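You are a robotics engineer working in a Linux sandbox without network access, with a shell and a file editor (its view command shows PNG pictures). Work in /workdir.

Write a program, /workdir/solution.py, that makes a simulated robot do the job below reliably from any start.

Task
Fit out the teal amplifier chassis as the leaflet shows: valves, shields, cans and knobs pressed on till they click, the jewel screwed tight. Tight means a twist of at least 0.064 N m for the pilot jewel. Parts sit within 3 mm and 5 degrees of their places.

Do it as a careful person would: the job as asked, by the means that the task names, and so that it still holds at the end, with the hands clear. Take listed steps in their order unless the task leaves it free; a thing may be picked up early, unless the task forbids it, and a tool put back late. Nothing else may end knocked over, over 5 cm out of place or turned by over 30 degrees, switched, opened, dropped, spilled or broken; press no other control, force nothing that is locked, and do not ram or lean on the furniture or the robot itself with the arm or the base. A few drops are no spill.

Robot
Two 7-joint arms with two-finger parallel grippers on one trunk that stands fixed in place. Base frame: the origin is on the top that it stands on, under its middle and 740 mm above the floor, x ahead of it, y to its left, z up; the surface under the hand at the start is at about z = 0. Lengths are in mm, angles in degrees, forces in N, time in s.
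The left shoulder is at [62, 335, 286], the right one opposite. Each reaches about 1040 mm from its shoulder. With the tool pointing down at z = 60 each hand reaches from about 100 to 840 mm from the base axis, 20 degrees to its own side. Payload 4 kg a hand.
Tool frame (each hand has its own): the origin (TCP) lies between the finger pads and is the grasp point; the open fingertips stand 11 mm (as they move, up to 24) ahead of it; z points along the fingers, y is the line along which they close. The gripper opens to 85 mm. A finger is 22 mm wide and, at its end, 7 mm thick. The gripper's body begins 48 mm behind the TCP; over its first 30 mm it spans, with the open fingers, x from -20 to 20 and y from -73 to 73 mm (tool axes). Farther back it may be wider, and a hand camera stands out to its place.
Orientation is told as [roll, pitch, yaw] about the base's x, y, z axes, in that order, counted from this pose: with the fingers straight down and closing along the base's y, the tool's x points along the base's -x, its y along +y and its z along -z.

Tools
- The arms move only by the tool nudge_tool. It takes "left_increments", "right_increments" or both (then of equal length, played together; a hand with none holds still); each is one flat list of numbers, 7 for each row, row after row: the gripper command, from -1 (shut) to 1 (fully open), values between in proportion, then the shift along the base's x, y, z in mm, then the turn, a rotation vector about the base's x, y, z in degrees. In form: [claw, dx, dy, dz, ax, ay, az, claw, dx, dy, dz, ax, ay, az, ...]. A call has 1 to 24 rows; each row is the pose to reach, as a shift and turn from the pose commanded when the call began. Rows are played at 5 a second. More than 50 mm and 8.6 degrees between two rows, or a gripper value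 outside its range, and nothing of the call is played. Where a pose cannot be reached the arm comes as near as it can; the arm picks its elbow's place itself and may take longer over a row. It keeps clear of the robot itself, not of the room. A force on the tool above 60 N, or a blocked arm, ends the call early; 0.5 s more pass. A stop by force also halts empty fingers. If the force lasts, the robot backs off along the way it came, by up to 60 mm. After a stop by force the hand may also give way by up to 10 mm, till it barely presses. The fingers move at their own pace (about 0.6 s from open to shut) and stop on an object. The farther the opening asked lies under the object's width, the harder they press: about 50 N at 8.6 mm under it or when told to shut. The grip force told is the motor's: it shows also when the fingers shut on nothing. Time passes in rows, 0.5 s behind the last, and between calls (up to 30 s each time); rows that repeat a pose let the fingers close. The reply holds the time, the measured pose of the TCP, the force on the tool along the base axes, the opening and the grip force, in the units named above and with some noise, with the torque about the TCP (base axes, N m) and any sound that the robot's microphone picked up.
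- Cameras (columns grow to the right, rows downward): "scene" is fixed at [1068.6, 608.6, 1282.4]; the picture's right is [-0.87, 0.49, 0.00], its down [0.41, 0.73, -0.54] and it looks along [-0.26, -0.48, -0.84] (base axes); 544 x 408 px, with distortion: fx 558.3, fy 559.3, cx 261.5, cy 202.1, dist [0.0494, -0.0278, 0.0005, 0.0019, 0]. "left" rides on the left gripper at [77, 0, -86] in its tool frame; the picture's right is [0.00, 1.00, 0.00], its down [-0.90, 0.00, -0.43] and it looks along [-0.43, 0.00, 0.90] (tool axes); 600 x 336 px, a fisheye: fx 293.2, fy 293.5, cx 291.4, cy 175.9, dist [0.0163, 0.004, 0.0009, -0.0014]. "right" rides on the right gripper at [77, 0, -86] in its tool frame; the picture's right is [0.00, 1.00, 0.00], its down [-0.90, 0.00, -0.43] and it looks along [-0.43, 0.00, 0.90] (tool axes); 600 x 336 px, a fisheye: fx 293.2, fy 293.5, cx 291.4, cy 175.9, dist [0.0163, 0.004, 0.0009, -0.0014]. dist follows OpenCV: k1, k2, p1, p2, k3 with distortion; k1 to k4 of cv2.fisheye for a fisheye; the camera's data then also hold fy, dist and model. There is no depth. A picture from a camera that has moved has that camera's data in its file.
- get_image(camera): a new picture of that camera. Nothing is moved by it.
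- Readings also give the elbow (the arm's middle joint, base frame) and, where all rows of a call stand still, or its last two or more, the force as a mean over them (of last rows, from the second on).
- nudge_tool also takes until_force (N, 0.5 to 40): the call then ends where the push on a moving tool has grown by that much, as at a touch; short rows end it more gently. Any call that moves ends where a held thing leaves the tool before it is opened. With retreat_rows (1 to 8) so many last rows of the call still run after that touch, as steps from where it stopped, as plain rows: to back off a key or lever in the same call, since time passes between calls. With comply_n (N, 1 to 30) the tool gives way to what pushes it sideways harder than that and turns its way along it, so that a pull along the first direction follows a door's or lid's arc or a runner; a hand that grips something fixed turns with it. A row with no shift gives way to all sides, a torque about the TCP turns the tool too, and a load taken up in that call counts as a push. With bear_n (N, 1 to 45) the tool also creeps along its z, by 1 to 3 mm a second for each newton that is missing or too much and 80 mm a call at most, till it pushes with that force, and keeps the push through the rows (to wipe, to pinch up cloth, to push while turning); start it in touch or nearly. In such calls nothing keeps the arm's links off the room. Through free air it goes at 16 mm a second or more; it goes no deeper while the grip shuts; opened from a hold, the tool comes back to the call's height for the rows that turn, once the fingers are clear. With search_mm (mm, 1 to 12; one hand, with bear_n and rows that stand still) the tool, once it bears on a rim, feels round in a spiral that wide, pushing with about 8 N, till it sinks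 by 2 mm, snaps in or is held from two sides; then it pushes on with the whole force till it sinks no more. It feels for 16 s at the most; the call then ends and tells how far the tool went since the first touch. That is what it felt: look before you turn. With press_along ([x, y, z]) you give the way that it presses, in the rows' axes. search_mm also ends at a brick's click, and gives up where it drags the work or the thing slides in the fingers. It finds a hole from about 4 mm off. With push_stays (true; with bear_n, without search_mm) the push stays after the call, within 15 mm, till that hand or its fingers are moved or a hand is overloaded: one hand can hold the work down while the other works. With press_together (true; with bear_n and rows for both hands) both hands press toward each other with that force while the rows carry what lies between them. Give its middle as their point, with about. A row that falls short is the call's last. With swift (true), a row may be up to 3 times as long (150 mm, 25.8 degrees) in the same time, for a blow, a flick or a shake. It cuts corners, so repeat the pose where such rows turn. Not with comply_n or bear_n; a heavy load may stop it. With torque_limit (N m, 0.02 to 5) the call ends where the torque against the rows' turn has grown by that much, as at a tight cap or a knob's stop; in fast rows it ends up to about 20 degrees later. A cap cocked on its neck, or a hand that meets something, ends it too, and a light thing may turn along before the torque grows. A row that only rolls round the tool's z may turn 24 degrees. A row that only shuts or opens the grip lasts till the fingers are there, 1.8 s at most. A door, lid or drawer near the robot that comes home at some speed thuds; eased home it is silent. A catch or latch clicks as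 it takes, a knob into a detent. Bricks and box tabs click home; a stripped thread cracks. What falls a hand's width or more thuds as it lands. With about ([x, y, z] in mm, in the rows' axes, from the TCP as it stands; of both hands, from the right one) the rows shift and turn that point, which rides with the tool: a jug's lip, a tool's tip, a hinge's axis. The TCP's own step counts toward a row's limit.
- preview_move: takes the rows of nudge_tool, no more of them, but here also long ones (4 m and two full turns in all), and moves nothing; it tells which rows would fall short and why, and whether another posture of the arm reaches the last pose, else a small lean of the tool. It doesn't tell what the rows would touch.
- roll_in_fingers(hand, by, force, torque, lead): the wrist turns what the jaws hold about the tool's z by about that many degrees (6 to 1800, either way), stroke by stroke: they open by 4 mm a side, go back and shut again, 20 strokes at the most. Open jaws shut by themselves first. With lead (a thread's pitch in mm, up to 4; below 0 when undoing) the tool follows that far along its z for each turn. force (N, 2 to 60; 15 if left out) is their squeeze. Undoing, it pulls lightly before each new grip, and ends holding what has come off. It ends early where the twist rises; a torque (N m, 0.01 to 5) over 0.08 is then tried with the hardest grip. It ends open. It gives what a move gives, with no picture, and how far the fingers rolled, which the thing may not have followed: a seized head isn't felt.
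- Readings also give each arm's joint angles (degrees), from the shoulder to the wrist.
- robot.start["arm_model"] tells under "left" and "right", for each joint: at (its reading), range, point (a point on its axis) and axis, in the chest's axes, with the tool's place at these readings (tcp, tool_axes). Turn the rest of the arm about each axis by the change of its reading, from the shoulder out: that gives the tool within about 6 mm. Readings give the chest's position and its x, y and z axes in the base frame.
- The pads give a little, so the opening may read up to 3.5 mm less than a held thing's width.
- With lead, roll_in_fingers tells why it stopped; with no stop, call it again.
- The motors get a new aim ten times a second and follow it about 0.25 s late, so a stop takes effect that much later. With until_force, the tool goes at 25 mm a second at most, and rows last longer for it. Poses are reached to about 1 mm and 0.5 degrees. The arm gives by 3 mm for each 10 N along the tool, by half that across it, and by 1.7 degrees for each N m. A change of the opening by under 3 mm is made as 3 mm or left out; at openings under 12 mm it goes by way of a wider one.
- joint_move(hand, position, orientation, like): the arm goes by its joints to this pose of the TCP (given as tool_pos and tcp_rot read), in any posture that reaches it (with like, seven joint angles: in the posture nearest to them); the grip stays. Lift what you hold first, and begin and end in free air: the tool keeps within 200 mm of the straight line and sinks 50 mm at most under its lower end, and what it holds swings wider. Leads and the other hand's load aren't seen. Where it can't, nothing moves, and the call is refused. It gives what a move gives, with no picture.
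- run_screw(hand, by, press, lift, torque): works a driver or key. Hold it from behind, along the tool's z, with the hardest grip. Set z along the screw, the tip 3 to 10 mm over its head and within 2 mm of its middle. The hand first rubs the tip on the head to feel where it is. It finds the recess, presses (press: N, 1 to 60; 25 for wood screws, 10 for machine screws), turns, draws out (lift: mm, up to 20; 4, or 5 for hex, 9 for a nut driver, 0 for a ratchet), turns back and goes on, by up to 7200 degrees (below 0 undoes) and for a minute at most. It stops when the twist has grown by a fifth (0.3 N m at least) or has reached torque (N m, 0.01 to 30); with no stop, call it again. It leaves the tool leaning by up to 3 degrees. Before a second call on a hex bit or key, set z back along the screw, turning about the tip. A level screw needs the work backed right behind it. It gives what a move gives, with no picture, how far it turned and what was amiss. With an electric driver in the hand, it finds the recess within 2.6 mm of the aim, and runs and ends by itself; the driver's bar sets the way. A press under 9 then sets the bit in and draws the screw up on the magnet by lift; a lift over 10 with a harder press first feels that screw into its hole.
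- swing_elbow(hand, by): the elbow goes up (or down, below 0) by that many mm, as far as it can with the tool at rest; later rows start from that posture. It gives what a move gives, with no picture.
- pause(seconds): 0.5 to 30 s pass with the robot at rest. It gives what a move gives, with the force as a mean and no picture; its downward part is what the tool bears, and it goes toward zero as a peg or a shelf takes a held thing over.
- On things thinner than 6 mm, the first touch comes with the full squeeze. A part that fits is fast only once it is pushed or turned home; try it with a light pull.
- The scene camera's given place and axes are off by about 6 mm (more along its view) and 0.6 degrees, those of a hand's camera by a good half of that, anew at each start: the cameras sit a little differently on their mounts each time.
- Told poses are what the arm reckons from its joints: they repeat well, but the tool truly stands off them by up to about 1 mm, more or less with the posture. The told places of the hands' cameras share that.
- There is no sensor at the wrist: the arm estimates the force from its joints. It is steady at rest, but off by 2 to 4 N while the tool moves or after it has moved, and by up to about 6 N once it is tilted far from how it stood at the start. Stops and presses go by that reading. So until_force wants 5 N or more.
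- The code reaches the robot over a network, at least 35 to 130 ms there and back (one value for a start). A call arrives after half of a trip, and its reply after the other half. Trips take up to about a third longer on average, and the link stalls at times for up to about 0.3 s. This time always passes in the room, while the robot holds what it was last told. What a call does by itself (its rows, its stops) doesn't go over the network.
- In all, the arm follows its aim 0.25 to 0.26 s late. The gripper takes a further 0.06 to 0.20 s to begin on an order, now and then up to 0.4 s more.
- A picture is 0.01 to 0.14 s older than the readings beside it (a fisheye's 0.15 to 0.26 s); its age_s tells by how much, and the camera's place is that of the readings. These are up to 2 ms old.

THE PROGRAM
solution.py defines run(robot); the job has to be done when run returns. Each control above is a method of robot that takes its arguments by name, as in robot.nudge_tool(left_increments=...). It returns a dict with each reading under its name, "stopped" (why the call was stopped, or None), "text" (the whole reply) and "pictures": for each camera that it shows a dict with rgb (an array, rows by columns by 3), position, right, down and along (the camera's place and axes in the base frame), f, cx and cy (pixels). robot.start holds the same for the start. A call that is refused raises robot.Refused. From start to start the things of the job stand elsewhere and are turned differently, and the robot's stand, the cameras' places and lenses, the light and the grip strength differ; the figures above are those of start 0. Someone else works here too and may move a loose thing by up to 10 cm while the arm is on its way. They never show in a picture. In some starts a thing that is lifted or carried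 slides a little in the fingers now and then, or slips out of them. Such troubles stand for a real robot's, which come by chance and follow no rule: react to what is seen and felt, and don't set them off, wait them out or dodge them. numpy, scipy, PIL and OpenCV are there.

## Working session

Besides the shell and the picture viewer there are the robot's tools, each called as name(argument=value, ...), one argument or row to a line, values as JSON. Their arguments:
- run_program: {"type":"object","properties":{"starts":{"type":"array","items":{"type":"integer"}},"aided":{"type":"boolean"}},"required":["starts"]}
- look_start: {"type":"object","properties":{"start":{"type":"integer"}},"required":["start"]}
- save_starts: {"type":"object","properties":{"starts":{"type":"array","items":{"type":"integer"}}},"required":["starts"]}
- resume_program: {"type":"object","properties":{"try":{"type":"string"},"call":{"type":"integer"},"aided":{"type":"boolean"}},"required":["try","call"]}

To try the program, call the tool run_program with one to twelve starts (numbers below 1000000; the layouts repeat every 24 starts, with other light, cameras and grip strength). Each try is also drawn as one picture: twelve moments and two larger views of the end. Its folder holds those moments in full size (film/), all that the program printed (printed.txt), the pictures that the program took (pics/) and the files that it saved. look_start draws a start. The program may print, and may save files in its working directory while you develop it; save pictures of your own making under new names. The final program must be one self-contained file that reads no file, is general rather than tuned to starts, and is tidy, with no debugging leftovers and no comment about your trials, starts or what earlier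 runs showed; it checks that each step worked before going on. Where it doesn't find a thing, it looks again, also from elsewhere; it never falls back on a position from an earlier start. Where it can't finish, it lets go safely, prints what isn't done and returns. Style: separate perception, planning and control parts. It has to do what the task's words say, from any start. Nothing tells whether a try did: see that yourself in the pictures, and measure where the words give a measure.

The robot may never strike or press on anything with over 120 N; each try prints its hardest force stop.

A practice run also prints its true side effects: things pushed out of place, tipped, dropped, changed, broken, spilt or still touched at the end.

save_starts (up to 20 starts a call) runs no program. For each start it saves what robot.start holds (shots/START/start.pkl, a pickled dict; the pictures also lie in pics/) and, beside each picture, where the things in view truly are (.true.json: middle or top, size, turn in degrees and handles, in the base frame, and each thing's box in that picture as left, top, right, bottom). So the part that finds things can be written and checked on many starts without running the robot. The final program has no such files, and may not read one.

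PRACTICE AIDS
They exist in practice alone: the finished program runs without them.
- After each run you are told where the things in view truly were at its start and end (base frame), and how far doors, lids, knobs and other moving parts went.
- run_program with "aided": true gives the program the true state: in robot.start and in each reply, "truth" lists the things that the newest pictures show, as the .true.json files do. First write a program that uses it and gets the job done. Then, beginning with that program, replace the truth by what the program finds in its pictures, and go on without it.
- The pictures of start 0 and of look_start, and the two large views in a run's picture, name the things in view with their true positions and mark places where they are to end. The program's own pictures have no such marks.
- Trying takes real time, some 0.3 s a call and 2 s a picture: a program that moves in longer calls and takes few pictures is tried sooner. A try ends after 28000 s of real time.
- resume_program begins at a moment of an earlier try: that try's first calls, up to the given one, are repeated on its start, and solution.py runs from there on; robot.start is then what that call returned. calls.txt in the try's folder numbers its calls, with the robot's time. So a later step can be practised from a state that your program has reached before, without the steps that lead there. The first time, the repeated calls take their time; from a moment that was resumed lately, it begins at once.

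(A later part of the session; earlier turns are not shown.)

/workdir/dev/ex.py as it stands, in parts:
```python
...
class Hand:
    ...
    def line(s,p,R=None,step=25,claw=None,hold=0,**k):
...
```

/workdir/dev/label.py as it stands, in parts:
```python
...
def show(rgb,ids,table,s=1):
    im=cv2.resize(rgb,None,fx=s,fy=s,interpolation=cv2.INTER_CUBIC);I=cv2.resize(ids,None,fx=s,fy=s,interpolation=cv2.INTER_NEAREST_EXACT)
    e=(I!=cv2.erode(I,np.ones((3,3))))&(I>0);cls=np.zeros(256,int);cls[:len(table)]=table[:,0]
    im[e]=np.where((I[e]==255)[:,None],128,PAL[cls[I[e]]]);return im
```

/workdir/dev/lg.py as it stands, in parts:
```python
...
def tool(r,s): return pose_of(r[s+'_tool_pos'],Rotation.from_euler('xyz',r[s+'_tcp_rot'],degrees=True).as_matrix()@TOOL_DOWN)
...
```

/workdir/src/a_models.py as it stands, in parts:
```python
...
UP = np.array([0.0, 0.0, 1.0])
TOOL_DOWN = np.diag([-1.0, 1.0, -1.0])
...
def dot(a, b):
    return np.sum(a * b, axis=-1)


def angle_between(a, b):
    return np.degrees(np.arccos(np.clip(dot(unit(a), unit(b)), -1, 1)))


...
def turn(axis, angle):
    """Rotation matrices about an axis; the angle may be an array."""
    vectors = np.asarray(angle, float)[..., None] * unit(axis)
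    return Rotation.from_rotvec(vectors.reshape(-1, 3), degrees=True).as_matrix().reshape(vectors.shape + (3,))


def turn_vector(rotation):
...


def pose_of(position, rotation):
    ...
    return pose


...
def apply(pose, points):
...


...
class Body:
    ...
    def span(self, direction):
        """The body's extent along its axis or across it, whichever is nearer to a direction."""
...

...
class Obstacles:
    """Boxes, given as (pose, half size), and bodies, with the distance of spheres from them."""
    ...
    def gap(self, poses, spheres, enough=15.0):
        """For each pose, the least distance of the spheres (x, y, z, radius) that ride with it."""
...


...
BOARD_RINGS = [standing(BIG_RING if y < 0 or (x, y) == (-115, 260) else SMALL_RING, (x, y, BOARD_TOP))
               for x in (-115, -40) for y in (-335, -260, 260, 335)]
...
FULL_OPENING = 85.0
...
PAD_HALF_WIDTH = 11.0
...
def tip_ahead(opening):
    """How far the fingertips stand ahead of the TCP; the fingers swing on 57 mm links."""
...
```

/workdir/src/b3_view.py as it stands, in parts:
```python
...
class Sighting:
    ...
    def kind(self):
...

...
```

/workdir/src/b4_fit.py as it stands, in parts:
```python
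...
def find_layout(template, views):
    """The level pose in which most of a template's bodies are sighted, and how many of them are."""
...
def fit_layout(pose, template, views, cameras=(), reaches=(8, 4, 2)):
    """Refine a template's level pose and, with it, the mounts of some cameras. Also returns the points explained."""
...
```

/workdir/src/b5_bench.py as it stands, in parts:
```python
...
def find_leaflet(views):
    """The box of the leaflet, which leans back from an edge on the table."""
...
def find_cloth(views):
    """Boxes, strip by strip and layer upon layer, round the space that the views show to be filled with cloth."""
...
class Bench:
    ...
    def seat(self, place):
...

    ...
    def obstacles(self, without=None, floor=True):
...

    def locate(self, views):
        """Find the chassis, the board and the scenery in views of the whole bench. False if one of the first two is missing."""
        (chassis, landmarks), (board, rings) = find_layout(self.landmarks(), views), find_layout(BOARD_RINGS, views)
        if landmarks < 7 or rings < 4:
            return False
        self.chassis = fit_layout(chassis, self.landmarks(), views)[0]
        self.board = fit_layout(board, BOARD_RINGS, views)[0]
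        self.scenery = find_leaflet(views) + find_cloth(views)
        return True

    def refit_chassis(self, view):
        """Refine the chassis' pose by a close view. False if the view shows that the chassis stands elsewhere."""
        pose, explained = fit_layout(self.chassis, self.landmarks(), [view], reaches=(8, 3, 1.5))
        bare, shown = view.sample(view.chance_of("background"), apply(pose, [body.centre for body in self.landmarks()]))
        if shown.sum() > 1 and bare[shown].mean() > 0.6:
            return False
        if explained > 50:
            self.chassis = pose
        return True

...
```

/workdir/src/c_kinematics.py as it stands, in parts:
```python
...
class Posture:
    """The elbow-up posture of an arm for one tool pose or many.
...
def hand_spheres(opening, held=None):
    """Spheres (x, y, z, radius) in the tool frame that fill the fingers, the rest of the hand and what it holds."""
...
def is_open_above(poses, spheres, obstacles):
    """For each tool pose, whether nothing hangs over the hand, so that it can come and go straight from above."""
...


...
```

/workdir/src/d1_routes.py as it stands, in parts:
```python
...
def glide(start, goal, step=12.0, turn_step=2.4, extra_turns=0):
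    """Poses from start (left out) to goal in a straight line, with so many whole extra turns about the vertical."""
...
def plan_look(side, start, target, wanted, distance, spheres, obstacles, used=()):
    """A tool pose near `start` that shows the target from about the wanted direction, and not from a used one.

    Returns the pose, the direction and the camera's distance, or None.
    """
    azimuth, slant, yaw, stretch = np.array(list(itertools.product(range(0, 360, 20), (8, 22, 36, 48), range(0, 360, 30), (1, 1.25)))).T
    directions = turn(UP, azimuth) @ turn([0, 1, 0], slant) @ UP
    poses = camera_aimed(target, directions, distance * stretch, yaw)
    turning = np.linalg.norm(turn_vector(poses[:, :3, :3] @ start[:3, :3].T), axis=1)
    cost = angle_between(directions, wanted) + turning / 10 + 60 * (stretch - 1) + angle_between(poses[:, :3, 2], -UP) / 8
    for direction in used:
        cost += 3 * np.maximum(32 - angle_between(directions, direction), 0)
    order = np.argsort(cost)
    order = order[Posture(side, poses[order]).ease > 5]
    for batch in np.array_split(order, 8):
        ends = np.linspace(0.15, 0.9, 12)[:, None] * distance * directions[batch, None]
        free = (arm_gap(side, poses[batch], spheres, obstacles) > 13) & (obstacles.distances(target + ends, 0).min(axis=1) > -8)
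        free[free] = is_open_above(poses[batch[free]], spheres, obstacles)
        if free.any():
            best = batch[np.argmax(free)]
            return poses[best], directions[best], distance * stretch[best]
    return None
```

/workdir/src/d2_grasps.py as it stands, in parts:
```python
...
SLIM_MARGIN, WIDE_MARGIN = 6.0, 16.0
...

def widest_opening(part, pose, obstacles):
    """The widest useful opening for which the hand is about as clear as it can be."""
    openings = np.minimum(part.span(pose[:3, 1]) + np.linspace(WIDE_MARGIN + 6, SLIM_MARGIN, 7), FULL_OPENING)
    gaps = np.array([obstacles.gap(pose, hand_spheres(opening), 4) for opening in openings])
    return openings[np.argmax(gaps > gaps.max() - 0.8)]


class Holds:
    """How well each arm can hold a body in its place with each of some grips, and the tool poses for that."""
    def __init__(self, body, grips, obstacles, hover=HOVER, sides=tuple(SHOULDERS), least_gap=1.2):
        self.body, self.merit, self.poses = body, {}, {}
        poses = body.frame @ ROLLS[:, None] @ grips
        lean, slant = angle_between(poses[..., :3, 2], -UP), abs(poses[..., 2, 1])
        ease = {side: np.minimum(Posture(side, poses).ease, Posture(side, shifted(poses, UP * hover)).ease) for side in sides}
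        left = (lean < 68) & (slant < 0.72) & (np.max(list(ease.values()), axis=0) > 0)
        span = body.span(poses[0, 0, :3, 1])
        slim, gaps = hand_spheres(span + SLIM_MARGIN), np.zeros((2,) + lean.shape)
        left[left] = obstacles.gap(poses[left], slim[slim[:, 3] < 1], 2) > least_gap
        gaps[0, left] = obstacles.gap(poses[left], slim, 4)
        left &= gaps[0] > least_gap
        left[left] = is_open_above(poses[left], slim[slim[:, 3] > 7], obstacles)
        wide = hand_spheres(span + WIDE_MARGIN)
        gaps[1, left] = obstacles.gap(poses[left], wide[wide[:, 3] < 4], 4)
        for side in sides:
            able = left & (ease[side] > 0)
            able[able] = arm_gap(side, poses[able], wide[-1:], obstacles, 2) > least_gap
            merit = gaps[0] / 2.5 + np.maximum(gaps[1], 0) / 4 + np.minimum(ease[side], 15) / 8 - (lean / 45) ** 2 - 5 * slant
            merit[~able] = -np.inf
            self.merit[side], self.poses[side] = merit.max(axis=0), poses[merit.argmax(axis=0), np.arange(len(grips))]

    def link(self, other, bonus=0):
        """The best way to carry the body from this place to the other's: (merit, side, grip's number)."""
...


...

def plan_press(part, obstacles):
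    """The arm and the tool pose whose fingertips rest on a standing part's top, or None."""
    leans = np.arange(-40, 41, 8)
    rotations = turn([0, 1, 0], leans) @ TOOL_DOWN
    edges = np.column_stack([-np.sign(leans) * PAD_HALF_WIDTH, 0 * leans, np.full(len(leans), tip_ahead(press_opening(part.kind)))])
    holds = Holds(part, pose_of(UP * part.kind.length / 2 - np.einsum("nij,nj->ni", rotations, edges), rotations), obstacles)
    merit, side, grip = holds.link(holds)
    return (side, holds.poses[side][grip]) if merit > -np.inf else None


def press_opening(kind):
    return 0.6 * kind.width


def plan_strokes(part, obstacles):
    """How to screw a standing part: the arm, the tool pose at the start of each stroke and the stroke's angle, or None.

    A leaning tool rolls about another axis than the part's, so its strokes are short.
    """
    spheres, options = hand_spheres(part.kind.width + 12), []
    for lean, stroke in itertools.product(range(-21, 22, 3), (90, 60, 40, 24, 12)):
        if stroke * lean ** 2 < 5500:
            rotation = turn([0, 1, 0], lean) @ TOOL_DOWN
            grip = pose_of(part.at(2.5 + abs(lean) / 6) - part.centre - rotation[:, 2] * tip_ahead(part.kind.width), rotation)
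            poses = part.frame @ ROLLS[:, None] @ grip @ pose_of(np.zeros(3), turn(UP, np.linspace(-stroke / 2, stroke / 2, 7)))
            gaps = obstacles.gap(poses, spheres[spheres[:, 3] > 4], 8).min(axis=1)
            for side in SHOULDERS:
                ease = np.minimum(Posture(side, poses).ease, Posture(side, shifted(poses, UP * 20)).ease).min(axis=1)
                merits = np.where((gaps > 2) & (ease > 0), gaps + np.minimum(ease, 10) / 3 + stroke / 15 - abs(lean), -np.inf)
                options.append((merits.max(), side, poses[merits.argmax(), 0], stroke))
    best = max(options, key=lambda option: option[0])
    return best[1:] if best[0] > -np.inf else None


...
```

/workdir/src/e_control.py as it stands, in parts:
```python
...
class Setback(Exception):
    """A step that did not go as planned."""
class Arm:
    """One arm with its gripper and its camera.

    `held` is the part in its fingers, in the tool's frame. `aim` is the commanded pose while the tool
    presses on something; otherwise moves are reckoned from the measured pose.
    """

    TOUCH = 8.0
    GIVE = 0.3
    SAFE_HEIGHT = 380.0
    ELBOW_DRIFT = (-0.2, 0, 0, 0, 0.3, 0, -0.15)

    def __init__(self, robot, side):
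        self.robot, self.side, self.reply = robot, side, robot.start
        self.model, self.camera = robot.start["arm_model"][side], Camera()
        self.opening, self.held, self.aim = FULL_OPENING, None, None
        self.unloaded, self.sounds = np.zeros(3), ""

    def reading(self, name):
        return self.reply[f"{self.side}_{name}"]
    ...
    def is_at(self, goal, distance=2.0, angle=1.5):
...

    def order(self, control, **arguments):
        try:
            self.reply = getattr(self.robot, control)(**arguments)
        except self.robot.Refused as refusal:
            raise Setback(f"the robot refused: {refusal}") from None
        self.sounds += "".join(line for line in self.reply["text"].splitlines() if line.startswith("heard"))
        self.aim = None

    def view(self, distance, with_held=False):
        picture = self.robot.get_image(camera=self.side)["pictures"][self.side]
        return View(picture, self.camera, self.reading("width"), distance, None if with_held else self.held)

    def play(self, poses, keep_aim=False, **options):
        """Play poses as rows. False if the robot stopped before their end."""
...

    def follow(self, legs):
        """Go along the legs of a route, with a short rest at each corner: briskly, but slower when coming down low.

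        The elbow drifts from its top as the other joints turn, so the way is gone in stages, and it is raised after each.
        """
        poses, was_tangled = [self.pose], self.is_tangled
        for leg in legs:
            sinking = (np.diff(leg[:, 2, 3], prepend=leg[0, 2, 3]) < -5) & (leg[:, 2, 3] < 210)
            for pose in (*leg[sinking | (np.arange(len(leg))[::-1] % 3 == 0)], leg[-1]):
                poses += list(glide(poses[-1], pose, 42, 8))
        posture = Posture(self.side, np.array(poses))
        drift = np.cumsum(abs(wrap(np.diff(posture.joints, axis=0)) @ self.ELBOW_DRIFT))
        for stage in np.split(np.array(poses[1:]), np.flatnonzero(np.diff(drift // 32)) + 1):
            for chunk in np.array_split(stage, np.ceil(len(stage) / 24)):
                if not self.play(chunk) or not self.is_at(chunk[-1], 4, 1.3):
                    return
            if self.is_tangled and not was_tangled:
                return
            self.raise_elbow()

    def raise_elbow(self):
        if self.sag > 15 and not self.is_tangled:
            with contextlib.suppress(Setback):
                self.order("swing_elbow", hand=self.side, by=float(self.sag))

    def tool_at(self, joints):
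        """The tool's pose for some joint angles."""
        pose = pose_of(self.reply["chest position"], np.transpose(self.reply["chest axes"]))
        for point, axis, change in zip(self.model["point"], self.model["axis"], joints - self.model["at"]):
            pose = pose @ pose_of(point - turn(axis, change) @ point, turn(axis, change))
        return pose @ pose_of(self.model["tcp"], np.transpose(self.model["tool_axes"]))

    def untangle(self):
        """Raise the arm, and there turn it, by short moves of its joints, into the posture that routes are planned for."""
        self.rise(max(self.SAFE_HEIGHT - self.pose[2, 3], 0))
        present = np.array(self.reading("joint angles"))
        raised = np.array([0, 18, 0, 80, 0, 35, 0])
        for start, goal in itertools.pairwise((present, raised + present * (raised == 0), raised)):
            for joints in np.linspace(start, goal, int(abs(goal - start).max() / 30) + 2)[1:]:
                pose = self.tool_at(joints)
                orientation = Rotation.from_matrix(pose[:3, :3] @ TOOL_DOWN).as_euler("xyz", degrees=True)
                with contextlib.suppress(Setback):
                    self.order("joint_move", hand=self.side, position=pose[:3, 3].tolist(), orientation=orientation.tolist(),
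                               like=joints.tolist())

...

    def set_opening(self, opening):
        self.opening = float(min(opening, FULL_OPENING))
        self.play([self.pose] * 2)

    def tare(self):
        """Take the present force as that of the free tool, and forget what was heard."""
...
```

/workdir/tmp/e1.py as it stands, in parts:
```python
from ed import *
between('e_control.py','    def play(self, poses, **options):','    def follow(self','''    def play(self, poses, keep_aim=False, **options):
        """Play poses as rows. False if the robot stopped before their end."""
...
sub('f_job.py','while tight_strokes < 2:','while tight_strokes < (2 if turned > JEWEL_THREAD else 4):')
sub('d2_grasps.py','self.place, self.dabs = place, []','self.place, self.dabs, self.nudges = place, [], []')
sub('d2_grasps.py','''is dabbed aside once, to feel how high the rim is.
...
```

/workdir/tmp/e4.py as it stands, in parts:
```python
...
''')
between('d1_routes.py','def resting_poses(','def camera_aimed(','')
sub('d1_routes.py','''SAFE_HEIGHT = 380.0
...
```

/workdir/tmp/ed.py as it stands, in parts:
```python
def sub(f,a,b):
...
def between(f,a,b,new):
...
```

```bash
cd /workdir; cat dev/wrap.py dev/lg.py dev/mktask.py; cat tmp/ed.py tmp/ik.py
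```

```text
# ---- dev recorder ----
import pickle,traceback,inspect,time as _time
CAP=1700;_run=run;LOG=[];PICS=[];CTX={}
def _r(v,n=1): return np.round(np.asarray(v,float),n).tolist()
def _stack(): return '>'.join(f.function for f in inspect.stack(0)[::-1] if f.function in Job.__dict__ and f.function not in('work','advance'))
class Rec:
    def __init__(s,robot): s.r=robot;s.start=robot.start;s.Refused=robot.Refused;s.n=0;s.last=robot.start
    def __getattr__(s,name):
        def f(**k):
            if s.n>=CAP: raise KeyboardInterrupt('call cap')
            r=getattr(s.r,name)(**k);s.n+=1;side=k.get('camera') or k.get('hand') or ('left' if 'left_increments' in k else 'right')
            e=dict(n=s.n,name=name,side=side,stack=_stack(),k=k,r={a:b for a,b in r.items() if a!='pictures'})
            job=CTX['job'];arm=job.arms[side]
            if name=='get_image':
                p=dict(r['pictures'][side]);p['jpg']=cv2.imencode('.jpg',p.pop('rgb')[...,::-1],[cv2.IMWRITE_JPEG_QUALITY,97,cv2.IMWRITE_JPEG_SAMPLING_FACTOR,cv2.IMWRITE_JPEG_SAMPLING_FACTOR_444])[1]
                b=lambda q:(q.kind.name,q.centre,q.axis,q.sureness,q.evidence)
                e.update(pic=p,tool=arm.pose,width=arm.reading('width'),mount=arm.camera.mount,held=b(arm.held) if arm.held else None,loose=[b(q) for q in job.bench.loose],chassis=job.bench.chassis,board=job.bench.board,scenery=job.bench.scenery,fitted=[(q.kind.name,q.xy) for q in job.bench.fitted])
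            else: s.last=r
            LOG.append(e);return r
        return f
TRACE=open('trace.txt','w');_print=print;BRIEF=[]
def say(*a): _print(f"[{CTX['rec'].n} t{CTX['rec'].last['time']:.0f}]",*a,file=TRACE,flush=True)
def print(*a): say(*a);BRIEF.append(f"[{CTX['rec'].n}] "+' '.join(map(str,a)))
def _truth(kind,centre):
    for e in LOG[::-1][:1]:
        c=[t for t in e['r'].get('truth',[]) if t['name']==kind.name]
        c=[t for t in c if np.linalg.norm(t['centre']-centre)<130]
        if c: return min(c,key=lambda t:np.linalg.norm(t['centre']-centre))
def _wrap(cls,name,before=None,after=None):
    g=getattr(cls,name)
    def f(self,*a,**k):
        st=before(self,*a,**k) if before else None
        r=g(self,*a,**k)
        if after: after(self,r,st,*a,**k)
        return r
    setattr(cls,name,f)
def _err(b):
    t=_truth(b.kind,b.centre)
    return f"err {_r(b.centre-t['centre'])} tilt {b.tilt:.0f}/{t['tilt']}" if t else ''
def _pick(s,m):
    g=np.linalg.inv(m.part.frame)@m.grasp
    say('PICK',m.side,m.part.kind.name,_r(m.part.centre,0),_err(m.part),f"sure {m.part.sureness:.1f} lean {angle_between(m.grasp[:3,2],-UP):.0f} grip {angle_between(g[:3,2],-UP):.0f} merit {m.merit:.1f} ->",'SEAT' if m.final else ('UP' if m.goal.tilt<1 else 'LIE',_r(m.goal.centre,0)))
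_wrap(Job,'pick',_pick)
_fh=find_held
def find_held(old,view,tool):
    h=_fh(old,view,tool)
    say('  held',_err(old.moved(tool)),'| seen',*(('foot moved',_r(h.at(0)-old.at(0)),f"{angle_between(h.axis,old.axis):.0f} ev {h.evidence}") if h else ()));return h
def _foot(arm): return _r(apply(np.linalg.inv(CTX['job'].bench.chassis),[arm.held.moved(arm.pose).at(0)])[0]) if arm.held else None
def _push(s,r,st,f,floor):
    F=s.reading('force')-s.unloaded
    CTX.setdefault('td',[]).append(f"{_foot(s) or _r(s.pose[2,3])}@{F[2]:.0f}/{np.hypot(*F[:2]):.0f}{'S' if 'snap' in s.sounds else ''}".replace(' ',''))
def _flush(*a,**k):
    if CTX.get('td'): t=CTX.pop('td');say('  pushes',len(t),*(t if len(t)<9 else t[:3]+['..']+t[-4:]))
    if CTX.get('ro'): t=CTX.pop('ro');say('  rolls',len(t),sum(a for a,b in t),[(a,i) for i,(a,b) in enumerate(t) if b])
_wrap(Arm,'push',None,_push)
_wrap(Arm,'rise',_flush)
_wrap(Arm,'untangle',lambda s:say('  UNTANGLE',s.side,_r(s.reading('joint angles'),0),round(s.sag)))
_wrap(Arm,'feel_round',None,lambda s,r,st,*a:CTX.setdefault('td',[]).append(f"spiral{_foot(s)}".replace(' ','')))
_wrap(Arm,'roll',None,lambda s,r,st,*a,**k:CTX.setdefault('ro',[]).append(r))
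_wrap(Job,'recover',lambda s,p:say('  RECOVER',[(a.side,a.reply['stopped'],a.sounds) for a in s.arms.values() if a.reply['stopped'] or a.sounds]))
_wrap(Job,'survey',None,lambda s,r,st:say('  survey',s.counted,len(s.bench.fitted)))
_wrap(Bench,'refit_chassis',lambda s,v:s.chassis,lambda s,r,st,v:say('  refit',r,_r(apply(np.linalg.inv(st)@s.chassis,[(*CTX['place'].xy,0)])[0][:2]-CTX['place'].xy),_r(heading_of(s.chassis[:3,0]))))
_wrap(Job,'advance',lambda s,p:CTX.update(place=p))
_wrap(Job,'get_to_know_bench',None,lambda s,r,st:say('chassis',_r(s.bench.chassis[:2,3]),_r(heading_of(s.bench.chassis[:3,0])),len(s.bench.scenery),s.bench.part_count))
_wrap(Job,'__init__',None,lambda s,r,st,*a:CTX.update(job=s))
def run(robot):
    CTX['rec']=Rec(robot);t=_time.process_time()
    try: _run(CTX['rec'])
    except KeyboardInterrupt: print('CAP')
    except BaseException: print(traceback.format_exc())
    print('cpu',round(_time.process_time()-t),'calls',len(LOG),'pics',sum('pic' in e for e in LOG),'MB',__import__('resource').getrusage(0).ru_maxrss//1000)
    _print('\n'.join(BRIEF)[-500:])
    pickle.dump(dict(log=LOG,start={k:v for k,v in robot.start.items() if k!='pictures'}),open('log.pkl','wb'))
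"""lg.py run a b [text]: calls a..b of a recorded run"""
from lib import *
def tool(r,s): return pose_of(r[s+'_tool_pos'],Rotation.from_euler('xyz',r[s+'_tcp_rot'],degrees=True).as_matrix()@TOOL_DOWN)
def readlog(r):
    r=glob.glob(f'/workdir/runs/{r}*')[0] if not os.path.isdir(r) else r
    return pickle.load(open(r+'/log.pkl','rb'))
def rgb_of(e): return cv2.imdecode(e['pic']['jpg'],cv2.IMREAD_COLOR_RGB)
if __name__=='__main__':
    D=readlog(sys.argv[1]);a,b=int(sys.argv[2]),int(sys.argv[3]);last=D['start'];R=lambda v,n=0:np.round(v,n).astype(float if n else int).tolist()
    for e in D['log']:
        r=e['r'];s=e['side']
        if a<=e['n']<=b:
            if 'pic' in e: print(e['n'],s[0],'PIC',e['stack'])
            else:
                k=dict(e['k']);x=''
                if s+'_increments' in k:
                    rows=np.reshape(k.pop(s+'_increments'),(-1,7));T=tool(last,s);G=pose_of(T[:3,3]+rows[-1,1:4],Rotation.from_rotvec(rows[-1,4:],degrees=True).as_matrix()@T[:3,:3]);N=tool(r,s);P=Posture(s,G)
                    x=f"rows {len(rows)} miss {R(N[:3,3]-G[:3,3],1)} {np.linalg.norm(turn_vector(N[:3,:3]@G[:3,:3].T)):.1f} model {R([P.reach,P.swing,P.bend,P.twist])}"
                print(e['n'],s[0],e['stack'].split('>')[-1],f"t{r['time']:.0f}",R(r[s+'_tool_pos'],1),R(r[s+'_tcp_rot']),x,'J',R(r[s+'_joint angles']),'F',R(r[s+'_force']),'w',r[s+'_width'],k or '',(r['stopped'] or '')[:150])
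                if len(sys.argv)>4: print('   ',[l for l in r['text'].splitlines() if not l.startswith(('left_','right_','chest','time'))])
        if 'pic' not in e: last=r
def bench_at(D,n):
    e=[e for e in D['log'] if 'pic' in e and e['n']<=n][-1];b=Bench();b.chassis,b.board,b.scenery=e['chassis'],e['board'],e['scenery']
    b.loose=[Body(BYNAME[k],*q) for k,*q in e['loose']];b.fitted=[p for k,xy in e['fitted'] for st in LEAFLET_STEPS for p in st if p.kind.name==k and p.xy==xy];return b
def nearest(D,n,top=4):
    e=D['log'][n-1];s=e['side'];T=tool(e['r'],s);b=bench_at(D,n);sp=hand_spheres(e['r'][s+'_width']);P=apply(T,sp[:,:3]);out=[]
    for so in b.obstacles().solids:
        o=Obstacles();o.solids=[so];d=o.distances(P,sp[:,3],30);k=d.argmin();out.append((round(float(d[k]),1),np.round(so[0][:3,3]).tolist(),so[1].round().tolist(),sp[k].round().tolist(),P[k].round().tolist()))
    for o in sorted(out)[:top]: print(o)
"""mktask.py runs...: labelled pictures of aided task runs -> data/<run>.pkl"""
from lg import *
from label import *
from mkdata import pack,shift,leaf
from calib import calib
from scipy.optimize import linear_sum_assignment as lsa
SC=pickle.load(open('/workdir/tmp/scenes.pkl','rb'))
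def place_of(k,xy): return [p for st in LEAFLET_STEPS for p in st if p.kind.name==k and p.xy==xy][0]
def cal_of(r,P):
    f=r+'/cal.pkl'
    if not os.path.exists(f):
        sh=[dict(e['pic'],rgb=rgb_of(e),side=e['side'],truth=e['r']['truth']) for e in P if 'get_to_know_bench>circle' in e['stack']]
        c=calib(sh);pickle.dump({k:c[k] for k in('mount','chassis','med','n')},open(f,'wb'))
    return pickle.load(open(f,'rb'))
def scenes(r,D=None):
    """for each picture: (entry, camera pose, chassis, bodies with .w weights, unsure bodies, held body in tool frame)"""
    D=D or readlog(r);n=num(r)%24;P=[e for e in D['log'] if 'pic' in e];c=cal_of(r,P)
    known=collections.defaultdict(dict)
    for e in P:
        for k,p,a,su,ev in e['loose']: known[k][tuple(p.round(2))]=(p,a,e['n'])
    state=[dict(name=k,centre=np.array(p,float),axis=a,ok=ok,tilt=angle_between(a,UP),first=True) for k,p,a,ok in SC[n]]
    ch0=P[0]['r']['truth'][0];out=[];holds=collections.defaultdict(list)
    for e in P:
        T=e['r']['truth'];ch=c['chassis'];tc=[t for t in T if 'chassis' in t['name']]
        if tc:
            d=np.subtract(tc[0]['centre'],ch0['centre'])
            if np.linalg.norm(d)>3 or abs(wrap(tc[0]['yaw']-ch0['yaw']))>1: ch=level_pose(*tc[0]['centre'][:2],tc[0]['yaw'])
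            else: ch=shifted(ch,.7*d)
        for kind in PART_KINDS:
            A=[s for s in state if s['name']==kind.name];B=[t for t in T if t['name']==kind.name]
            for s in A: s['now']=False
            if not B: continue
            for i,j in zip(*lsa(np.sqrt(np.linalg.norm(np.array([s['centre'] for s in A])[:,None]-[t['centre'] for t in B],axis=-1)))):
                s,t=A[i],B[j];p=np.array(t['centre']);s['now']=True
                if np.linalg.norm(p-s['centre'])<2.1 and abs(t['tilt']-s['tilt'])<3 and s['ok']: s['centre']=p;continue
                s['first']=False;near=sorted([(np.linalg.norm(q-p)+abs(angle_between(a,UP)-t['tilt'])/3,m,a) for q,a,m in known[kind.name].values() if m>e['n']-40 and np.linalg.norm(q-p)<25],key=lambda x:x[0])
                ax,ok=UP,t['tilt']<3
                if not ok and near:
                    a=near[0][2]
                    if abs(t['tilt']-90)<5: ax=max((hd(t['yaw']+k,t['tilt']) for k in(90,-90)),key=lambda q:q@a);ok=ax@a>.93
                    else: ax=hd(heading_of(a),t['tilt']);ok=near[0][0]<4
                s.update(centre=p,axis=ax,ok=ok,tilt=t['tilt'])
        bodies=[];unsure=[];held=None;rest=list(state)
        for k,xy in e['fitted']:
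            b=place_of(k,xy).seated.moved(ch);b.w=1.5;bodies.append(b);A=[s for s in rest if s['name']==k]
            s=min(A,key=lambda s:np.linalg.norm(s['centre']-b.centre)*s['now']+20*(not s['now']));rest=[q for q in rest if q is not s]
            if s['now'] and np.linalg.norm(s['centre']-b.centre)>3: unsure.append(b)
        if e['held']:
            h=Body(BYNAME[e['held'][0]],*e['held'][1:3]);w=h.moved(e['tool']);A=[s for s in rest if s['name']==h.kind.name]
            s=min(A,key=lambda s:np.linalg.norm(s['centre']-w.centre)*s['now']+45*(not s['now']))
            if h.kind.width-6<e['width']:
                rest=[q for q in rest if q is not s];ok=True
                if s['now']:
                    h.centre=apply(np.linalg.inv(e['tool']),[s['centre']])[0];ok=abs(s['tilt']-w.tilt)<3.6 and abs(h.centre[1])<3;h.centre[1]=0
                    s['ok']=False
                else: s.update(centre=w.centre,ok=False,first=False);ok=h.kind is JEWEL
                held=h;held.ok=ok;holds[(e['side'],h.kind.name,round(e['held'][2][0],3),round(e['held'][2][2],3))].append(h)
        for s in rest:
            if s['name']==JEWEL.name and not s['now'] and not s['first']:
                q=[x for x in e['loose'] if x[0]==JEWEL.name]
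                if q: s.update(centre=q[0][1],axis=q[0][2],ok=q[0][4]>0)
            b=Body(BYNAME[s['name']],s['centre'],s['axis']);b.w=.35 if s['first'] else 3 if s['tilt']<3 and b.kind not in(KNOB,JEWEL) else 1.;bodies.append(b)
            if not s['ok']: unsure.append(b)
        plugs=[t for t in T if 'patch plug' in t['name']];fx=fixed_bodies(ch,np.add((640,10),shift[n]))
        if any(min(np.linalg.norm(b.centre-t['centre']) for b in fx if b.kind is LEAD_PLUG)>9 for t in plugs): break
        out.append([e,told(e['pic'])@c['mount'][e['side']],ch,bodies+fx,unsure,held])
    for H in holds.values():
        C=np.array([h.centre for h in H])
        for h,p in zip(H,C): h.centre=C[np.linalg.norm(C-p,axis=1)<2.2].mean(0)
    return out,c
if __name__=='__main__':
  for r in sys.argv[1:]:
    n=num(r)%24;S,c=scenes(r);out=[];seen=[];mat=np.add((640,10),shift[n]);nh=nu=0
    for e,T,ch,B,un,held in S:
        key=(len(e['fitted']),e['held'] and e['held'][0])
        if sum(k==key and np.linalg.norm(t[:3]-T[:3])<12 for k,t in seen)>0: continue
        if 'survey' in e['stack'] and sum(k==key for k,t in seen)>45: continue
        seen.append((key,T))
        if held: b=held.moved(e['tool']);b.w=1.2;B=B+[b];un=un+([] if held.ok else [b]);nh+=held.ok
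        rgb=rgb_of(e);ids,table=render(T,rgb,B,ch,mat,leaf[n],finger_mask(LENS,c['mount'][e['side']],e['width'],(336,600)),un);nu+=len(un)>0
        cen=np.array([proj(T,b.centre) for b in B]);w=np.ones(len(table),'f4')
        for j in range(3,len(table)):
            b=B[np.argmin(np.linalg.norm(cen-table[j,1:3],axis=1))];w[j]=getattr(b,'w',.7)*(5 if held and b is B[-1] else 1)
        out.append(pack(rgb,ids,np.column_stack([table,w])))
    pickle.dump(out,open(f'/workdir/data/{os.path.basename(r)}.pkl','wb'));print(r[-11:],len(S),len(out),'held',nh,'with unsure',nu,'cal',c['n'],round(c['med'],2),flush=True)
def sub(f,a,b):
    f=f if '/' in f else '/workdir/src/'+f
    s=open(f).read();assert s.count(a)==1,(f,a,s.count(a));open(f,'w').write(s.replace(a,b))
def between(f,a,b,new):
    f=f if '/' in f else '/workdir/src/'+f
    s=open(f).read();assert s.count(a)==1,(f,a,s.count(a));i=s.index(a);j=s.index(b,i+1) if b else len(s);open(f,'w').write(s[:i]+new+s[j:])
import sys;sys.path.insert(0,'/workdir/dev')
from lg import *
def chain(m,r,q):
    pose=pose_of(r['chest position'],np.transpose(r['chest axes']));A=[];P=[]
    for point,axis,ch in zip(m['point'],m['axis'],q-m['at']):
        A.append(pose[:3,:3]@axis);P.append(apply(pose,[point])[0]);R=turn(axis,ch);pose=pose@pose_of(point-R@point,R)
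    return pose@pose_of(m['tcp'],np.transpose(m['tool_axes'])),np.array(A),np.array(P)
def sim(m,r,q,poses,w):
    for G in poses:
        for _ in range(2):
            T,A,P=chain(m,r,q);J=np.vstack([np.radians(np.cross(A,T[:3,3]-P).T),A.T])
            q=q+w*(np.linalg.pinv(J*w)@np.r_[G[:3,3]-T[:3,3],turn_vector(G[:3,:3]@T[:3,:3].T)])
    return q,P[3]
C=[]
for run in ('032_start67','032_start70','032_start61'):
    D=readlog(run);last=D['start']
    for e in D['log']:
        if 'pic' in e: continue
        s=e['side'];r=e['r']
        if e['stack'].endswith('travel') and s+'_increments' in e['k']:
            rows=np.reshape(e['k'][s+'_increments'],(-1,7));T=tool(last,s);sag=Posture(s,tool(r,s)).elbow[2]-r[s+'_elbow'][2]
            if sag>45: C.append((D['start']['arm_model'][s],last,s,pose_of(T[:3,3]+rows[:,1:4],Rotation.from_rotvec(rows[:,4:],degrees=True).as_matrix()@T[:3,:3]),r,sag,e['n']))
        last=r
print(len(C),np.percentile([c[5] for c in C],[50,75,90,100]))
C=sorted(C,key=lambda c:-c[5])[:40]
for w in ([1]*7,[.6,.6,.6,.6,1,1,1],[1,1,1,1,.7,.7,.7]):
    E=[]
    for m,l,s,poses,r,sag,n in C:
        q,el=sim(m,l,np.array(l[s+'_joint angles']),poses,np.array(w));E.append((sag,sag+r[s+'_elbow'][2]-el[2],abs(wrap(q-r[s+'_joint angles'])).max()))
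    E=np.array(E);print(w,'sag err',np.percentile(E[:,1]-E[:,0],[0,10,50,90,100]).round(),'joint err',np.percentile(E[:,2],[50,90]).round());print(E[:8].round().tolist())
```

```bash
cd /workdir; cat dev/aid.py dev/pv.py tmp/mock.py; cat tmp/mk1.log tmp/mk2.log
```

```text
# ---- dev: truth corrects the perceived parts, and extra pictures are taken ----
import os
_SCENE=pickle.load(open('/workdir/tmp/scenes.pkl','rb'))[int(os.getcwd().split('start')[-1])%24]
_upd=Bench.update;_rng=np.random.default_rng(int(os.getcwd().split('start')[-1]))
def _update(s,views):
    old=list(s.loose);found=_upd(s,views);T=[t for t in LOG[-1]['r']['truth'] if t['name'] in [k.name for k in PART_KINDS]];job=CTX['job']
    held=[a.held.moved(a.pose).centre for a in job.arms.values() if a.is_holding]
    s.loose=[b for b in s.loose if b.kind is LEAD_PLUG or (b.kind is JEWEL and not any(p.kind is JEWEL for p in s.fitted) and not any(np.linalg.norm(b.centre-t['centre'])<18 or t['name']==JEWEL.name for t in T)) or any(t['name']==b.kind.name and np.linalg.norm(b.centre-t['centre'])<14 for t in T)]
    J=[b for b in s.loose if b.kind is JEWEL];J0=[b for b in old if b.kind is JEWEL] or [Body(JEWEL,np.array(p,float),a,1.) for n,p,a,_ in _SCENE if n==JEWEL.name]
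    if len(J)>1: k=min(J,key=lambda b:np.linalg.norm(b.centre-J0[0].centre));s.loose=[b for b in s.loose if b is k or b not in J]
    for t in T:
        kind=[k for k in KINDS if k.name==t['name']][0];c=np.array(t['centre'])
        near=[b for b in s.loose if np.linalg.norm(b.centre-c)<14 and b.kind is kind];same=[b for b in near+old if b.kind is kind and np.linalg.norm(b.centre-c)<25]
        if any(p.kind is kind and np.linalg.norm(s.seat(p).centre-c)<8 for p in s.fitted) or any(np.linalg.norm(h-c)<12 for h in held):
            s.loose=[q for q in s.loose if q not in near];continue
        good=[b for b in near if np.linalg.norm(b.centre-c)<2.5 and abs(b.tilt-t['tilt'])<4]
        if good: b=good[0]
        else:
            A=[np.array([np.cos(h)*np.sin(k),np.sin(h)*np.sin(k),np.cos(k)]) for k in[np.radians(t['tilt'])] for h in (np.radians(t['yaw']+np.array([90,-90,0,180])) if abs(t['tilt']-90)<5 or not same else [np.radians(heading_of(same[0].axis))])]
            same=[Body(kind,np.array(p,float),a) for n,p,a,_ in _SCENE if n==kind.name and np.linalg.norm(p-c)<5] or same
            b=Body(kind,c,max(A,key=lambda a:a@same[0].axis) if same else A[0],1.,50)
        s.loose=[q for q in s.loose if q not in near]+[b];found.append(b)
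        if kind is SHIELD:
            k0=[a for n,p,a,_ in _SCENE if n==kind.name and np.linalg.norm(p-c)<5] or [q.axis for q in old if q.kind is kind and np.linalg.norm(q.centre-c)<25]
            if k0 and k0[0]@b.axis<0: b.axis=-b.axis
    return [b for b in found if b in s.loose and np.any([np.linalg.norm(b.centre-v.eye)<v.range for v in views])]
Bench.update=_update
Bench.check_fitted=lambda s,v:None
def _chassis_truth(s):
    t=LOG[-1]['r']['truth'][0];return level_pose(*t['centre'][:2],t['yaw'])
_loc=Bench.locate
def _locate(s,views):
    old=s.chassis;ok=_loc(s,views)
    if old is not None and CTX.get('known'):
        t=_chassis_truth(s);s.chassis=old if np.linalg.norm(t[:3,3]-old[:3,3])<4 else s.chassis if np.linalg.norm(t[:3,3]-s.chassis[:3,3])<4 else t
    return ok
Bench.locate=_locate
Bench.refit_chassis=lambda s,v:np.linalg.norm(_chassis_truth(s)[:3,3]-s.chassis[:3,3])<6
_wrap(Job,'get_to_know_bench',None,lambda s,r,st:CTX.update(known=True))
_fh2=find_held
def find_held(old,view,tool):
    _fh2(old,view,tool);t=_truth(old.kind,old.moved(tool).centre)
    if not t: return None
    c=apply(np.linalg.inv(tool),[t['centre']])[0]*[1,0,1];a=old.axis
    if abs(old.moved(tool).tilt-t['tilt'])>3.5 and abs(a[1])<.7:
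        a=min((turn([0,1,0],k)@a for k in range(-40,41)),key=lambda q:abs(angle_between(tool[:3,:3]@q,UP)-t['tilt'])+.02*np.linalg.norm(old.centre-old.axis*(old.axis@(old.centre-[0,0,12]))+q*(old.axis@(old.centre-[0,0,12]))-c)*20)
    return Body(old.kind,c,a)
_fb=fit_body
def fit_body(body,views,spread=(6,6,6,20,20),**o):
    r=_fb(body,views,spread,**o)
    if spread[0]==.5:
        t=_truth(body.kind,body.centre)
        if t: return (body,50) if np.linalg.norm(body.centre-t['centre'])<4 else (body,0)
    return r
_wrap(Job,'pick',None,lambda s,arm,st,m:arm.view(140,True))
_nm=Planner.next_move
Planner.next_move=lambda s,place,doubt,fav:_nm(s,place,doubt+.25,fav)
def _extra(s,r,st,place):
    n=len(s.bench.fitted)
    if n>CTX.get('n',0):
        CTX['n']=n
        if n in CTX.setdefault('circ',(_rng.integers(4,6),6,_rng.integers(7,9),_rng.integers(10,13),14)):
            side=_rng.choice(['left','right']);ob=s.bench.obstacles()
            W=[(apply(s.bench.chassis,[(_rng.uniform(-120,120),_rng.uniform(-40,40),70)])[0],turn(UP,_rng.uniform(0,360))@unit([_rng.uniform(.2,1),0,1]),pose_of(np.zeros(3),turn(UP,y)@TOOL_DOWN)) for y in np.sort(_rng.uniform(55,305,5))]
            arm=s.take_turn(side,ob);s.look(arm,W[:3],195,ob);s.look(arm,W[3:],_rng.uniform(260,385),ob)
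_wrap(Job,'advance',None,_extra)
def _far(s,r,st,arm,goal):
    if goal.tilt<1: s.look(arm,[(goal.centre,turn(UP,_rng.uniform(0,360))@unit([_rng.uniform(0,.8),0,1]),None)],_rng.uniform(250,385),s.bench.obstacles())
_wrap(Job,'set_down',None,_far)
"""pv.py run n n n ...: montage of recorded pictures with the net's outlines"""
from lg import *
from label import PAL
def view_of(e,dist):
    return View(dict(e['pic'],rgb=rgb_of(e)),Camera(e['mount']),e['width'],dist)
def dist_of(e):
    s=e['stack'];return 135 if 'check_held' in s else 180 if s.endswith('pick') else 385 if 'survey' in s else 195
if __name__=='__main__':
    D=readlog(sys.argv[1]);ims=[]
    for n in sys.argv[2:]:
        raw=n.endswith('r');e=[e for e in D['log'] if 'pic' in e and e['n']<=int(n.rstrip('r'))][-1];im=rgb_of(e).copy()
        if not raw:
            v=view_of(e,dist_of(e));c=cv2.resize(v.percent,(600,336)).argmax(-1).astype('u1');ed=(c!=cv2.erode(c,np.ones((3,3))))&(c>0);im[ed]=PAL[c[ed]]
        cv2.putText(im,f"{e['n']} {e['stack']}",(3,12),0,.45,(255,255,0),1);ims.append(im)
    mont(ims,2)
from t3 import *
class Fake:
    class Refused(Exception): pass
    def __init__(s):
        s.T={k:pose_of((480,y,310),turn(UP,180)@TOOL_DOWN) for k,y in(('left',560),('right',-560))};s.w={k:85. for k in s.T};s.floor=-99;s.grip=0;s.rolled=0;s.n=0;s.click=99
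        s.start=s.rep();s.start['arm_model']={k:dict(axis=[[0,0,1]]*7,tool_axes=np.eye(3)) for k in s.T}
    def rep(s):
        r=dict(stopped=None,text='');s.n+=1
        for k,T in s.T.items():
            F=max(s.floor-T[2,3],0)*2;T=shifted(T,UP*F/2);P=Posture(k,T)
            if F>s.click: r['text']='heard: snap'
            r.update({k+'_tool_pos':T[:3,3],k+'_tcp_rot':Rotation.from_matrix(T[:3,:3]@TOOL_DOWN).as_euler('xyz',degrees=True),k+'_force':[0,0,F],k+'_width':max(s.w[k],s.grip),k+'_joint angles':[0]*6+[float(P.twist)],k+'_elbow':P.elbow})
        return r
    def nudge_tool(s,**k):
        for side in s.T:
            if side+'_increments' in k:
                row=k[side+'_increments'][-7:];T=s.T[side];s.T[side]=pose_of(T[:3,3]+row[1:4],Rotation.from_rotvec(row[4:],degrees=True).as_matrix()@T[:3,:3]);s.w[side]=(row[0]+1)*42.5
        return s.rep()
    def roll_in_fingers(s,**k):
        s.rolled+=k['by'];r=s.rep();r['fingers rolled']=k['by'];r['stopped']='torque asked' if s.rolled>1000 else None;return r
for n in (0,2,16):
  for place in (LEAFLET_STEPS[3][0],LEAFLET_STEPS[4][0],LEAFLET_STEPS[4][1]):
    R=Fake();J=Job(R);b=bench_of(n);J.bench=b;J.planner=Planner(b);b.fitted=[p for st in LEAFLET_STEPS[:3] for p in st]+([] if place.kind is CAN else list(LEAFLET_STEPS[3]))
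    b.loose=[q for q in b.loose if q.kind is LEAD_PLUG];part=standing(place.kind,apply(b.board,[(0,250,12)])[0]);b.loose.append(part)
    m=J.planner.next_move(place,0,[]);arm=J.arms[m.side];R.T[m.side]=shifted(m.grasp,UP*100);R.grip=place.kind.width;arm.reply=R.rep();arm.opening=0;arm.held=centred_in_hand(part,m.grasp);b.loose.remove(part)
    J.line_up=lambda a,p:(J.travel(a,J.hold_over(a,b.seat(p),22),b.obstacles()),tool_for(a.held,b.seat(p),a.pose))[1]
    se=J.line_up(arm,place);R.floor=se[2,3]+place.rim
    try: J.find_mouth(arm,place)
    except Setback as e: print(n,place.kind.name,'rim:',e,R.n)
    R.floor=se[2,3]+2
    try:
        if place.kind is not CAN: se=J.find_mouth(arm,place)
        R.floor=-99 if place.kind is JEWEL else R.floor
        (J.screw_on if place.kind is JEWEL else J.press_on)(arm,place,se);print('  ok',R.n,R.rolled)
    except Setback as e: print('  ',e,R.n)
    R.floor=-99;arm.held=centred_in_hand(part,m.grasp);R.w[arm.side]=0;arm.reply=R.rep();J.check_held=lambda a:None;J.free_hand(arm);print('  freed',b.loose[-1].centre.round())
s=MouthSearch(LEAFLET_STEPS[2][0])
for i in range(12): p=s.next_spot(np.zeros(2),np.array([1,0]));s.dabs.append((p,p,8));print(p,end='')
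032_start59 268 242 held 58 with unsure 0 cal [24, 25] 0.38
032_start61 279 269 held 69 with unsure 28 cal [23, 22] 0.35
032_start62 231 224 held 60 with unsure 4 cal [16, 24] 0.17
032_start66 222 215 held 62 with unsure 0 cal [21, 19] 0.34
032_start67 263 256 held 57 with unsure 4 cal [30, 26] 0.39
032_start68 591 238 held 30 with unsure 1 cal [25, 23] 0.38
```

```bash
cd /workdir; cp -r src tmp/src_032; cd tmp; cat > e40.py <<'EOF'
from ed import *
# control
sub('e_control.py','''    SAFE_HEIGHT = 380.0
    ELBOW_DRIFT = (-0.2, 0, 0, 0, 0.3, 0, -0.15)
''','''    SAFE_HEIGHT = 380.0
''')
sub('e_control.py','''    presses on something; otherwise moves are reckoned from the measured pose.
''','''    presses on something; otherwise moves are reckoned from the measured pose. `pops` tells where
    the hand was when a part was heard to come off its mount.
''')
sub('e_control.py','''self.unloaded, self.sounds = np.zeros(3), ""

    def reading''','''self.unloaded, self.sounds, self.pops = np.zeros(3), "", []

    def reading''')
between('e_control.py','    def order(self','    def view','''    def order(self, control, **arguments):
        before = self.pose
        try:
            self.reply = getattr(self.robot, control)(**arguments)
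        except self.robot.Refused as refusal:
            raise Setback(f"the robot refused: {refusal}") from None
        heard = "".join(line for line in self.reply["text"].splitlines() if line.startswith("heard"))
        self.sounds, self.aim = self.sounds + heard, None
        if "pop" in heard:
            self.pops.append((np.array([before, self.pose]), self.spheres))

''')
between('e_control.py','    def follow(self','    def raise_elbow','''    def follow(self, legs):
        """Go along the legs of a route, with a short rest at each corner: briskly, but slower when coming down low."""
        poses, was_tangled = [self.pose], self.is_tangled
        for leg in legs:
            sinking = (np.diff(leg[:, 2, 3], prepend=leg[0, 2, 3]) < -5) & (leg[:, 2, 3] < 210)
            for pose in (*leg[sinking | (np.arange(len(leg))[::-1] % 3 == 0)], leg[-1]):
                poses += list(glide(poses[-1], pose, 42, 8))
        done = 1
        while done < len(poses):
            stage = self.before_elbow_sinks(poses[done:done + 24])
            if not self.play(stage) or not self.is_at(stage[-1], 4, 1.3) or self.is_tangled and not was_tangled:
                return
            self.raise_elbow()
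            done += len(stage)

    def before_elbow_sinks(self, poses):
        """The poses up to where the elbow would have drifted too low, as the joints take the shortest way."""
        joints, limit = np.array(self.reading("joint angles")), max(self.sag, 0) + 40
        for count, goal in enumerate(poses):
            for _ in range(2):
                pose, axes, points = self.links_at(joints)
                jacobian = np.vstack([np.radians(np.cross(axes, pose[:3, 3] - points).T), axes.T])
                error = np.append(goal[:3, 3] - pose[:3, 3], turn_vector(goal[:3, :3] @ pose[:3, :3].T))
                joints = joints + np.linalg.pinv(jacobian) @ error
            if count > 2 and Posture(self.side, goal).elbow[2] - points[3, 2] > limit:
                return poses[:count]
        return poses

''')
between('e_control.py','    def tool_at(self','    def untangle','''    def links_at(self, joints):
        """For some joint angles: the tool's pose, the joints' axes and a point on each."""
        points, axes = np.array(self.model["point"]), np.array(self.model["axis"])
        rotations = turn(axes, joints - self.model["at"])
        chest = pose_of(self.reply["chest position"], np.transpose(self.reply["chest axes"]))
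        steps = pose_of(points - dot(rotations, points[:, None]), rotations)
        links = np.array(list(itertools.accumulate(steps, np.matmul, initial=chest))[1:])
        return (links[-1] @ pose_of(self.model["tcp"], np.transpose(self.model["tool_axes"])),
                dot(links[:, :3, :3], axes[:, None]), apply(links, points[:, None])[:, 0])

''')
sub('e_control.py','pose = self.tool_at(joints)','pose = self.links_at(joints)[0]')
sub('e_control.py','''    def set_opening(self, opening):
''','''    def set_opening(self, opening):
        """Move the fingers, once any push is taken off the tool."""
        if self.aim is not None:
            self.play([self.pose] * 2)
''')
# grasps
sub('d2_grasps.py','''def widest_opening(part, pose, obstacles):
    """The widest useful opening for which the hand is about as clear as it can be."""
    openings = np.minimum(part.span(pose[:3, 1]) + np.linspace(WIDE_MARGIN + 6, SLIM_MARGIN, 7), FULL_OPENING)
    gaps = np.array([obstacles.gap(pose, hand_spheres(opening), 4) for opening in openings])
''','''def widest_opening(part, pose, obstacles, margin):
    """The widest opening, up to a margin round a part, for which the hand is about as clear as it can be."""
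    openings = np.minimum(part.span(pose[:3, 1]) + np.linspace(margin, SLIM_MARGIN, 7), FULL_OPENING)
    gaps = np.array([obstacles.gap(pose, hand_spheres(opening), 4) for opening in openings])
''')
sub('d2_grasps.py','''np.zeros((2,) + lean.shape)''','''np.zeros((3,) + lean.shape)''')
sub('d2_grasps.py','''        for side in sides:
            able = left''','''        gaps[2, left] = obstacles.gap(poses[left], slim[slim[:, 3] > 4], 10)
        room = gaps[0] / 2.5 + np.maximum(gaps[1], 0) / 4 + (gaps[2] - 10) / 6
        for side in sides:
            able = left''')
sub('d2_grasps.py','merit = gaps[0] / 2.5 + np.maximum(gaps[1], 0) / 4 + np.minimum','merit = room + np.minimum')
between('d2_grasps.py','def plan_press','def plan_strokes','''def plan_press(part, obstacles):
    """The arm, the opening and the tool pose with which the fingertips rest on a standing part's top, or None."""
    opening, leans = 0.6 * part.kind.width, np.arange(-40, 41, 8)
    heights, radii = np.transpose(part.kind.pieces[-1])
    top = np.interp(-opening / 2, -radii, heights) if radii[-1] < opening / 2 else heights[-1]
    rotations = turn([0, 1, 0], leans) @ TOOL_DOWN
    edges = np.column_stack([-np.sign(leans) * PAD_HALF_WIDTH, 0 * leans, np.full(len(leans), tip_ahead(opening))])
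    holds = Holds(part, pose_of(UP * (top - part.kind.length / 2) - dot(rotations, edges[:, None]), rotations), obstacles)
    merit, side, grip = holds.link(holds)
    return (side, opening, holds.poses[side][grip]) if merit > -np.inf else None


''')
# looks
sub('d1_routes.py','''    order = order[Posture(side, poses[order]).ease > 5]''','''    order = order[(Posture(side, poses[order]).ease > 5) & (lean[order] < 52)]''')
sub('d1_routes.py','''    cost = angle_between(directions, wanted) + turning / 10 + 60 * (stretch - 1) + angle_between(poses[:, :3, 2], -UP) / 8''','''    lean = angle_between(poses[:, :3, 2], -UP)
    cost = angle_between(directions, wanted) + turning / 10 + 60 * (stretch - 1) + lean / 8''')
sub('d1_routes.py','''is_open_above(poses[batch[free]], spheres, obstacles)''','''is_open_above(poses[batch[free]], spheres + [0, 0, 0, 12], obstacles)''')
# bench
between('b5_bench.py','    def locate(self','    def refit_chassis','''    def locate_chassis(self, views):
        """Find the chassis in views of the whole bench. False if it doesn't show."""
        chassis, landmarks = find_layout(self.landmarks(), views)
        if landmarks >= 7:
            self.chassis = fit_layout(chassis, self.landmarks(), views)[0]
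        return landmarks >= 7

    def locate_furniture(self, views):
        """Find the board and the scenery in views of the whole bench. False if the board doesn't show."""
        board, rings = find_layout(BOARD_RINGS, views)
        if rings >= 4:
            self.board, self.scenery = fit_layout(board, BOARD_RINGS, views)[0], find_leaflet(views) + find_cloth(views)
        return rings >= 4

    def fitted_near(self, poses, spheres):
        """The places whose fitted parts some spheres may have touched; of two parts in one place, the outer one."""
        outer = {place.xy: place for place in self.fitted}.values()
        gaps = {place: Obstacles(bodies=[self.seat(place)]).gap(poses, spheres, 40).min() for place in outer}
        return [place for place, gap in gaps.items() if gap < min(gaps.values()) + 10]

''')
EOF
python3 e40.py; grep -n "locate\|press_opening\|widest_opening" ../src/*.py ../dev/*.py *.py | grep -v "^e[0-9]" | head -30
```

```text
../src/b5_bench.py:78:    def locate_chassis(self, views):
../src/b5_bench.py:85:    def locate_furniture(self, views):
../src/d2_grasps.py:32:def widest_opening(part, pose, obstacles, margin):
../src/f_job.py:83:        if not self.bench.locate(views):
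../src/f_job.py:104:        self.bench.locate(views)
../src/f_job.py:138:        arm.set_opening(widest_opening(part, move.grasp, self.bench.obstacles(part)))
../src/f_job.py:166:        arm.set_opening(widest_opening(part, arm.pose, self.bench.obstacles()))
../src/f_job.py:247:            arm.set_opening(press_opening(part.kind))
../dev/aid.py:31:_loc=Bench.locate
../dev/aid.py:32:def _locate(s,views):
../dev/aid.py:37:Bench.locate=_locate
solution_dev016.py:684:    def locate(self, views):
solution_dev016.py:916:def widest_opening(kind, pose, obstacles):
solution_dev016.py:1219:        if not self.bench.locate(views):
solution_dev016.py:1224:        self.bench.locate(views)
solution_dev016.py:1257:        arm.set_opening(widest_opening(part.kind, move.grasp, obstacles))
solution_dev016.py:1283:        arm.set_opening(widest_opening(part.kind, arm.pose, self.bench.obstacles()))
t2.py:9:    b=Bench();t=time.time();print(b.locate(views),time.time()-t,b.board[:2,3],MS[n],L[n])
t8.py:6:b=Bench();t=time.time();b.locate(V);print(time.time()-t,resource.getrusage(0).ru_maxrss//1000);b.update(V);print(len(b.scenery),resource.getrusage(0).ru_maxrss//1000)
```

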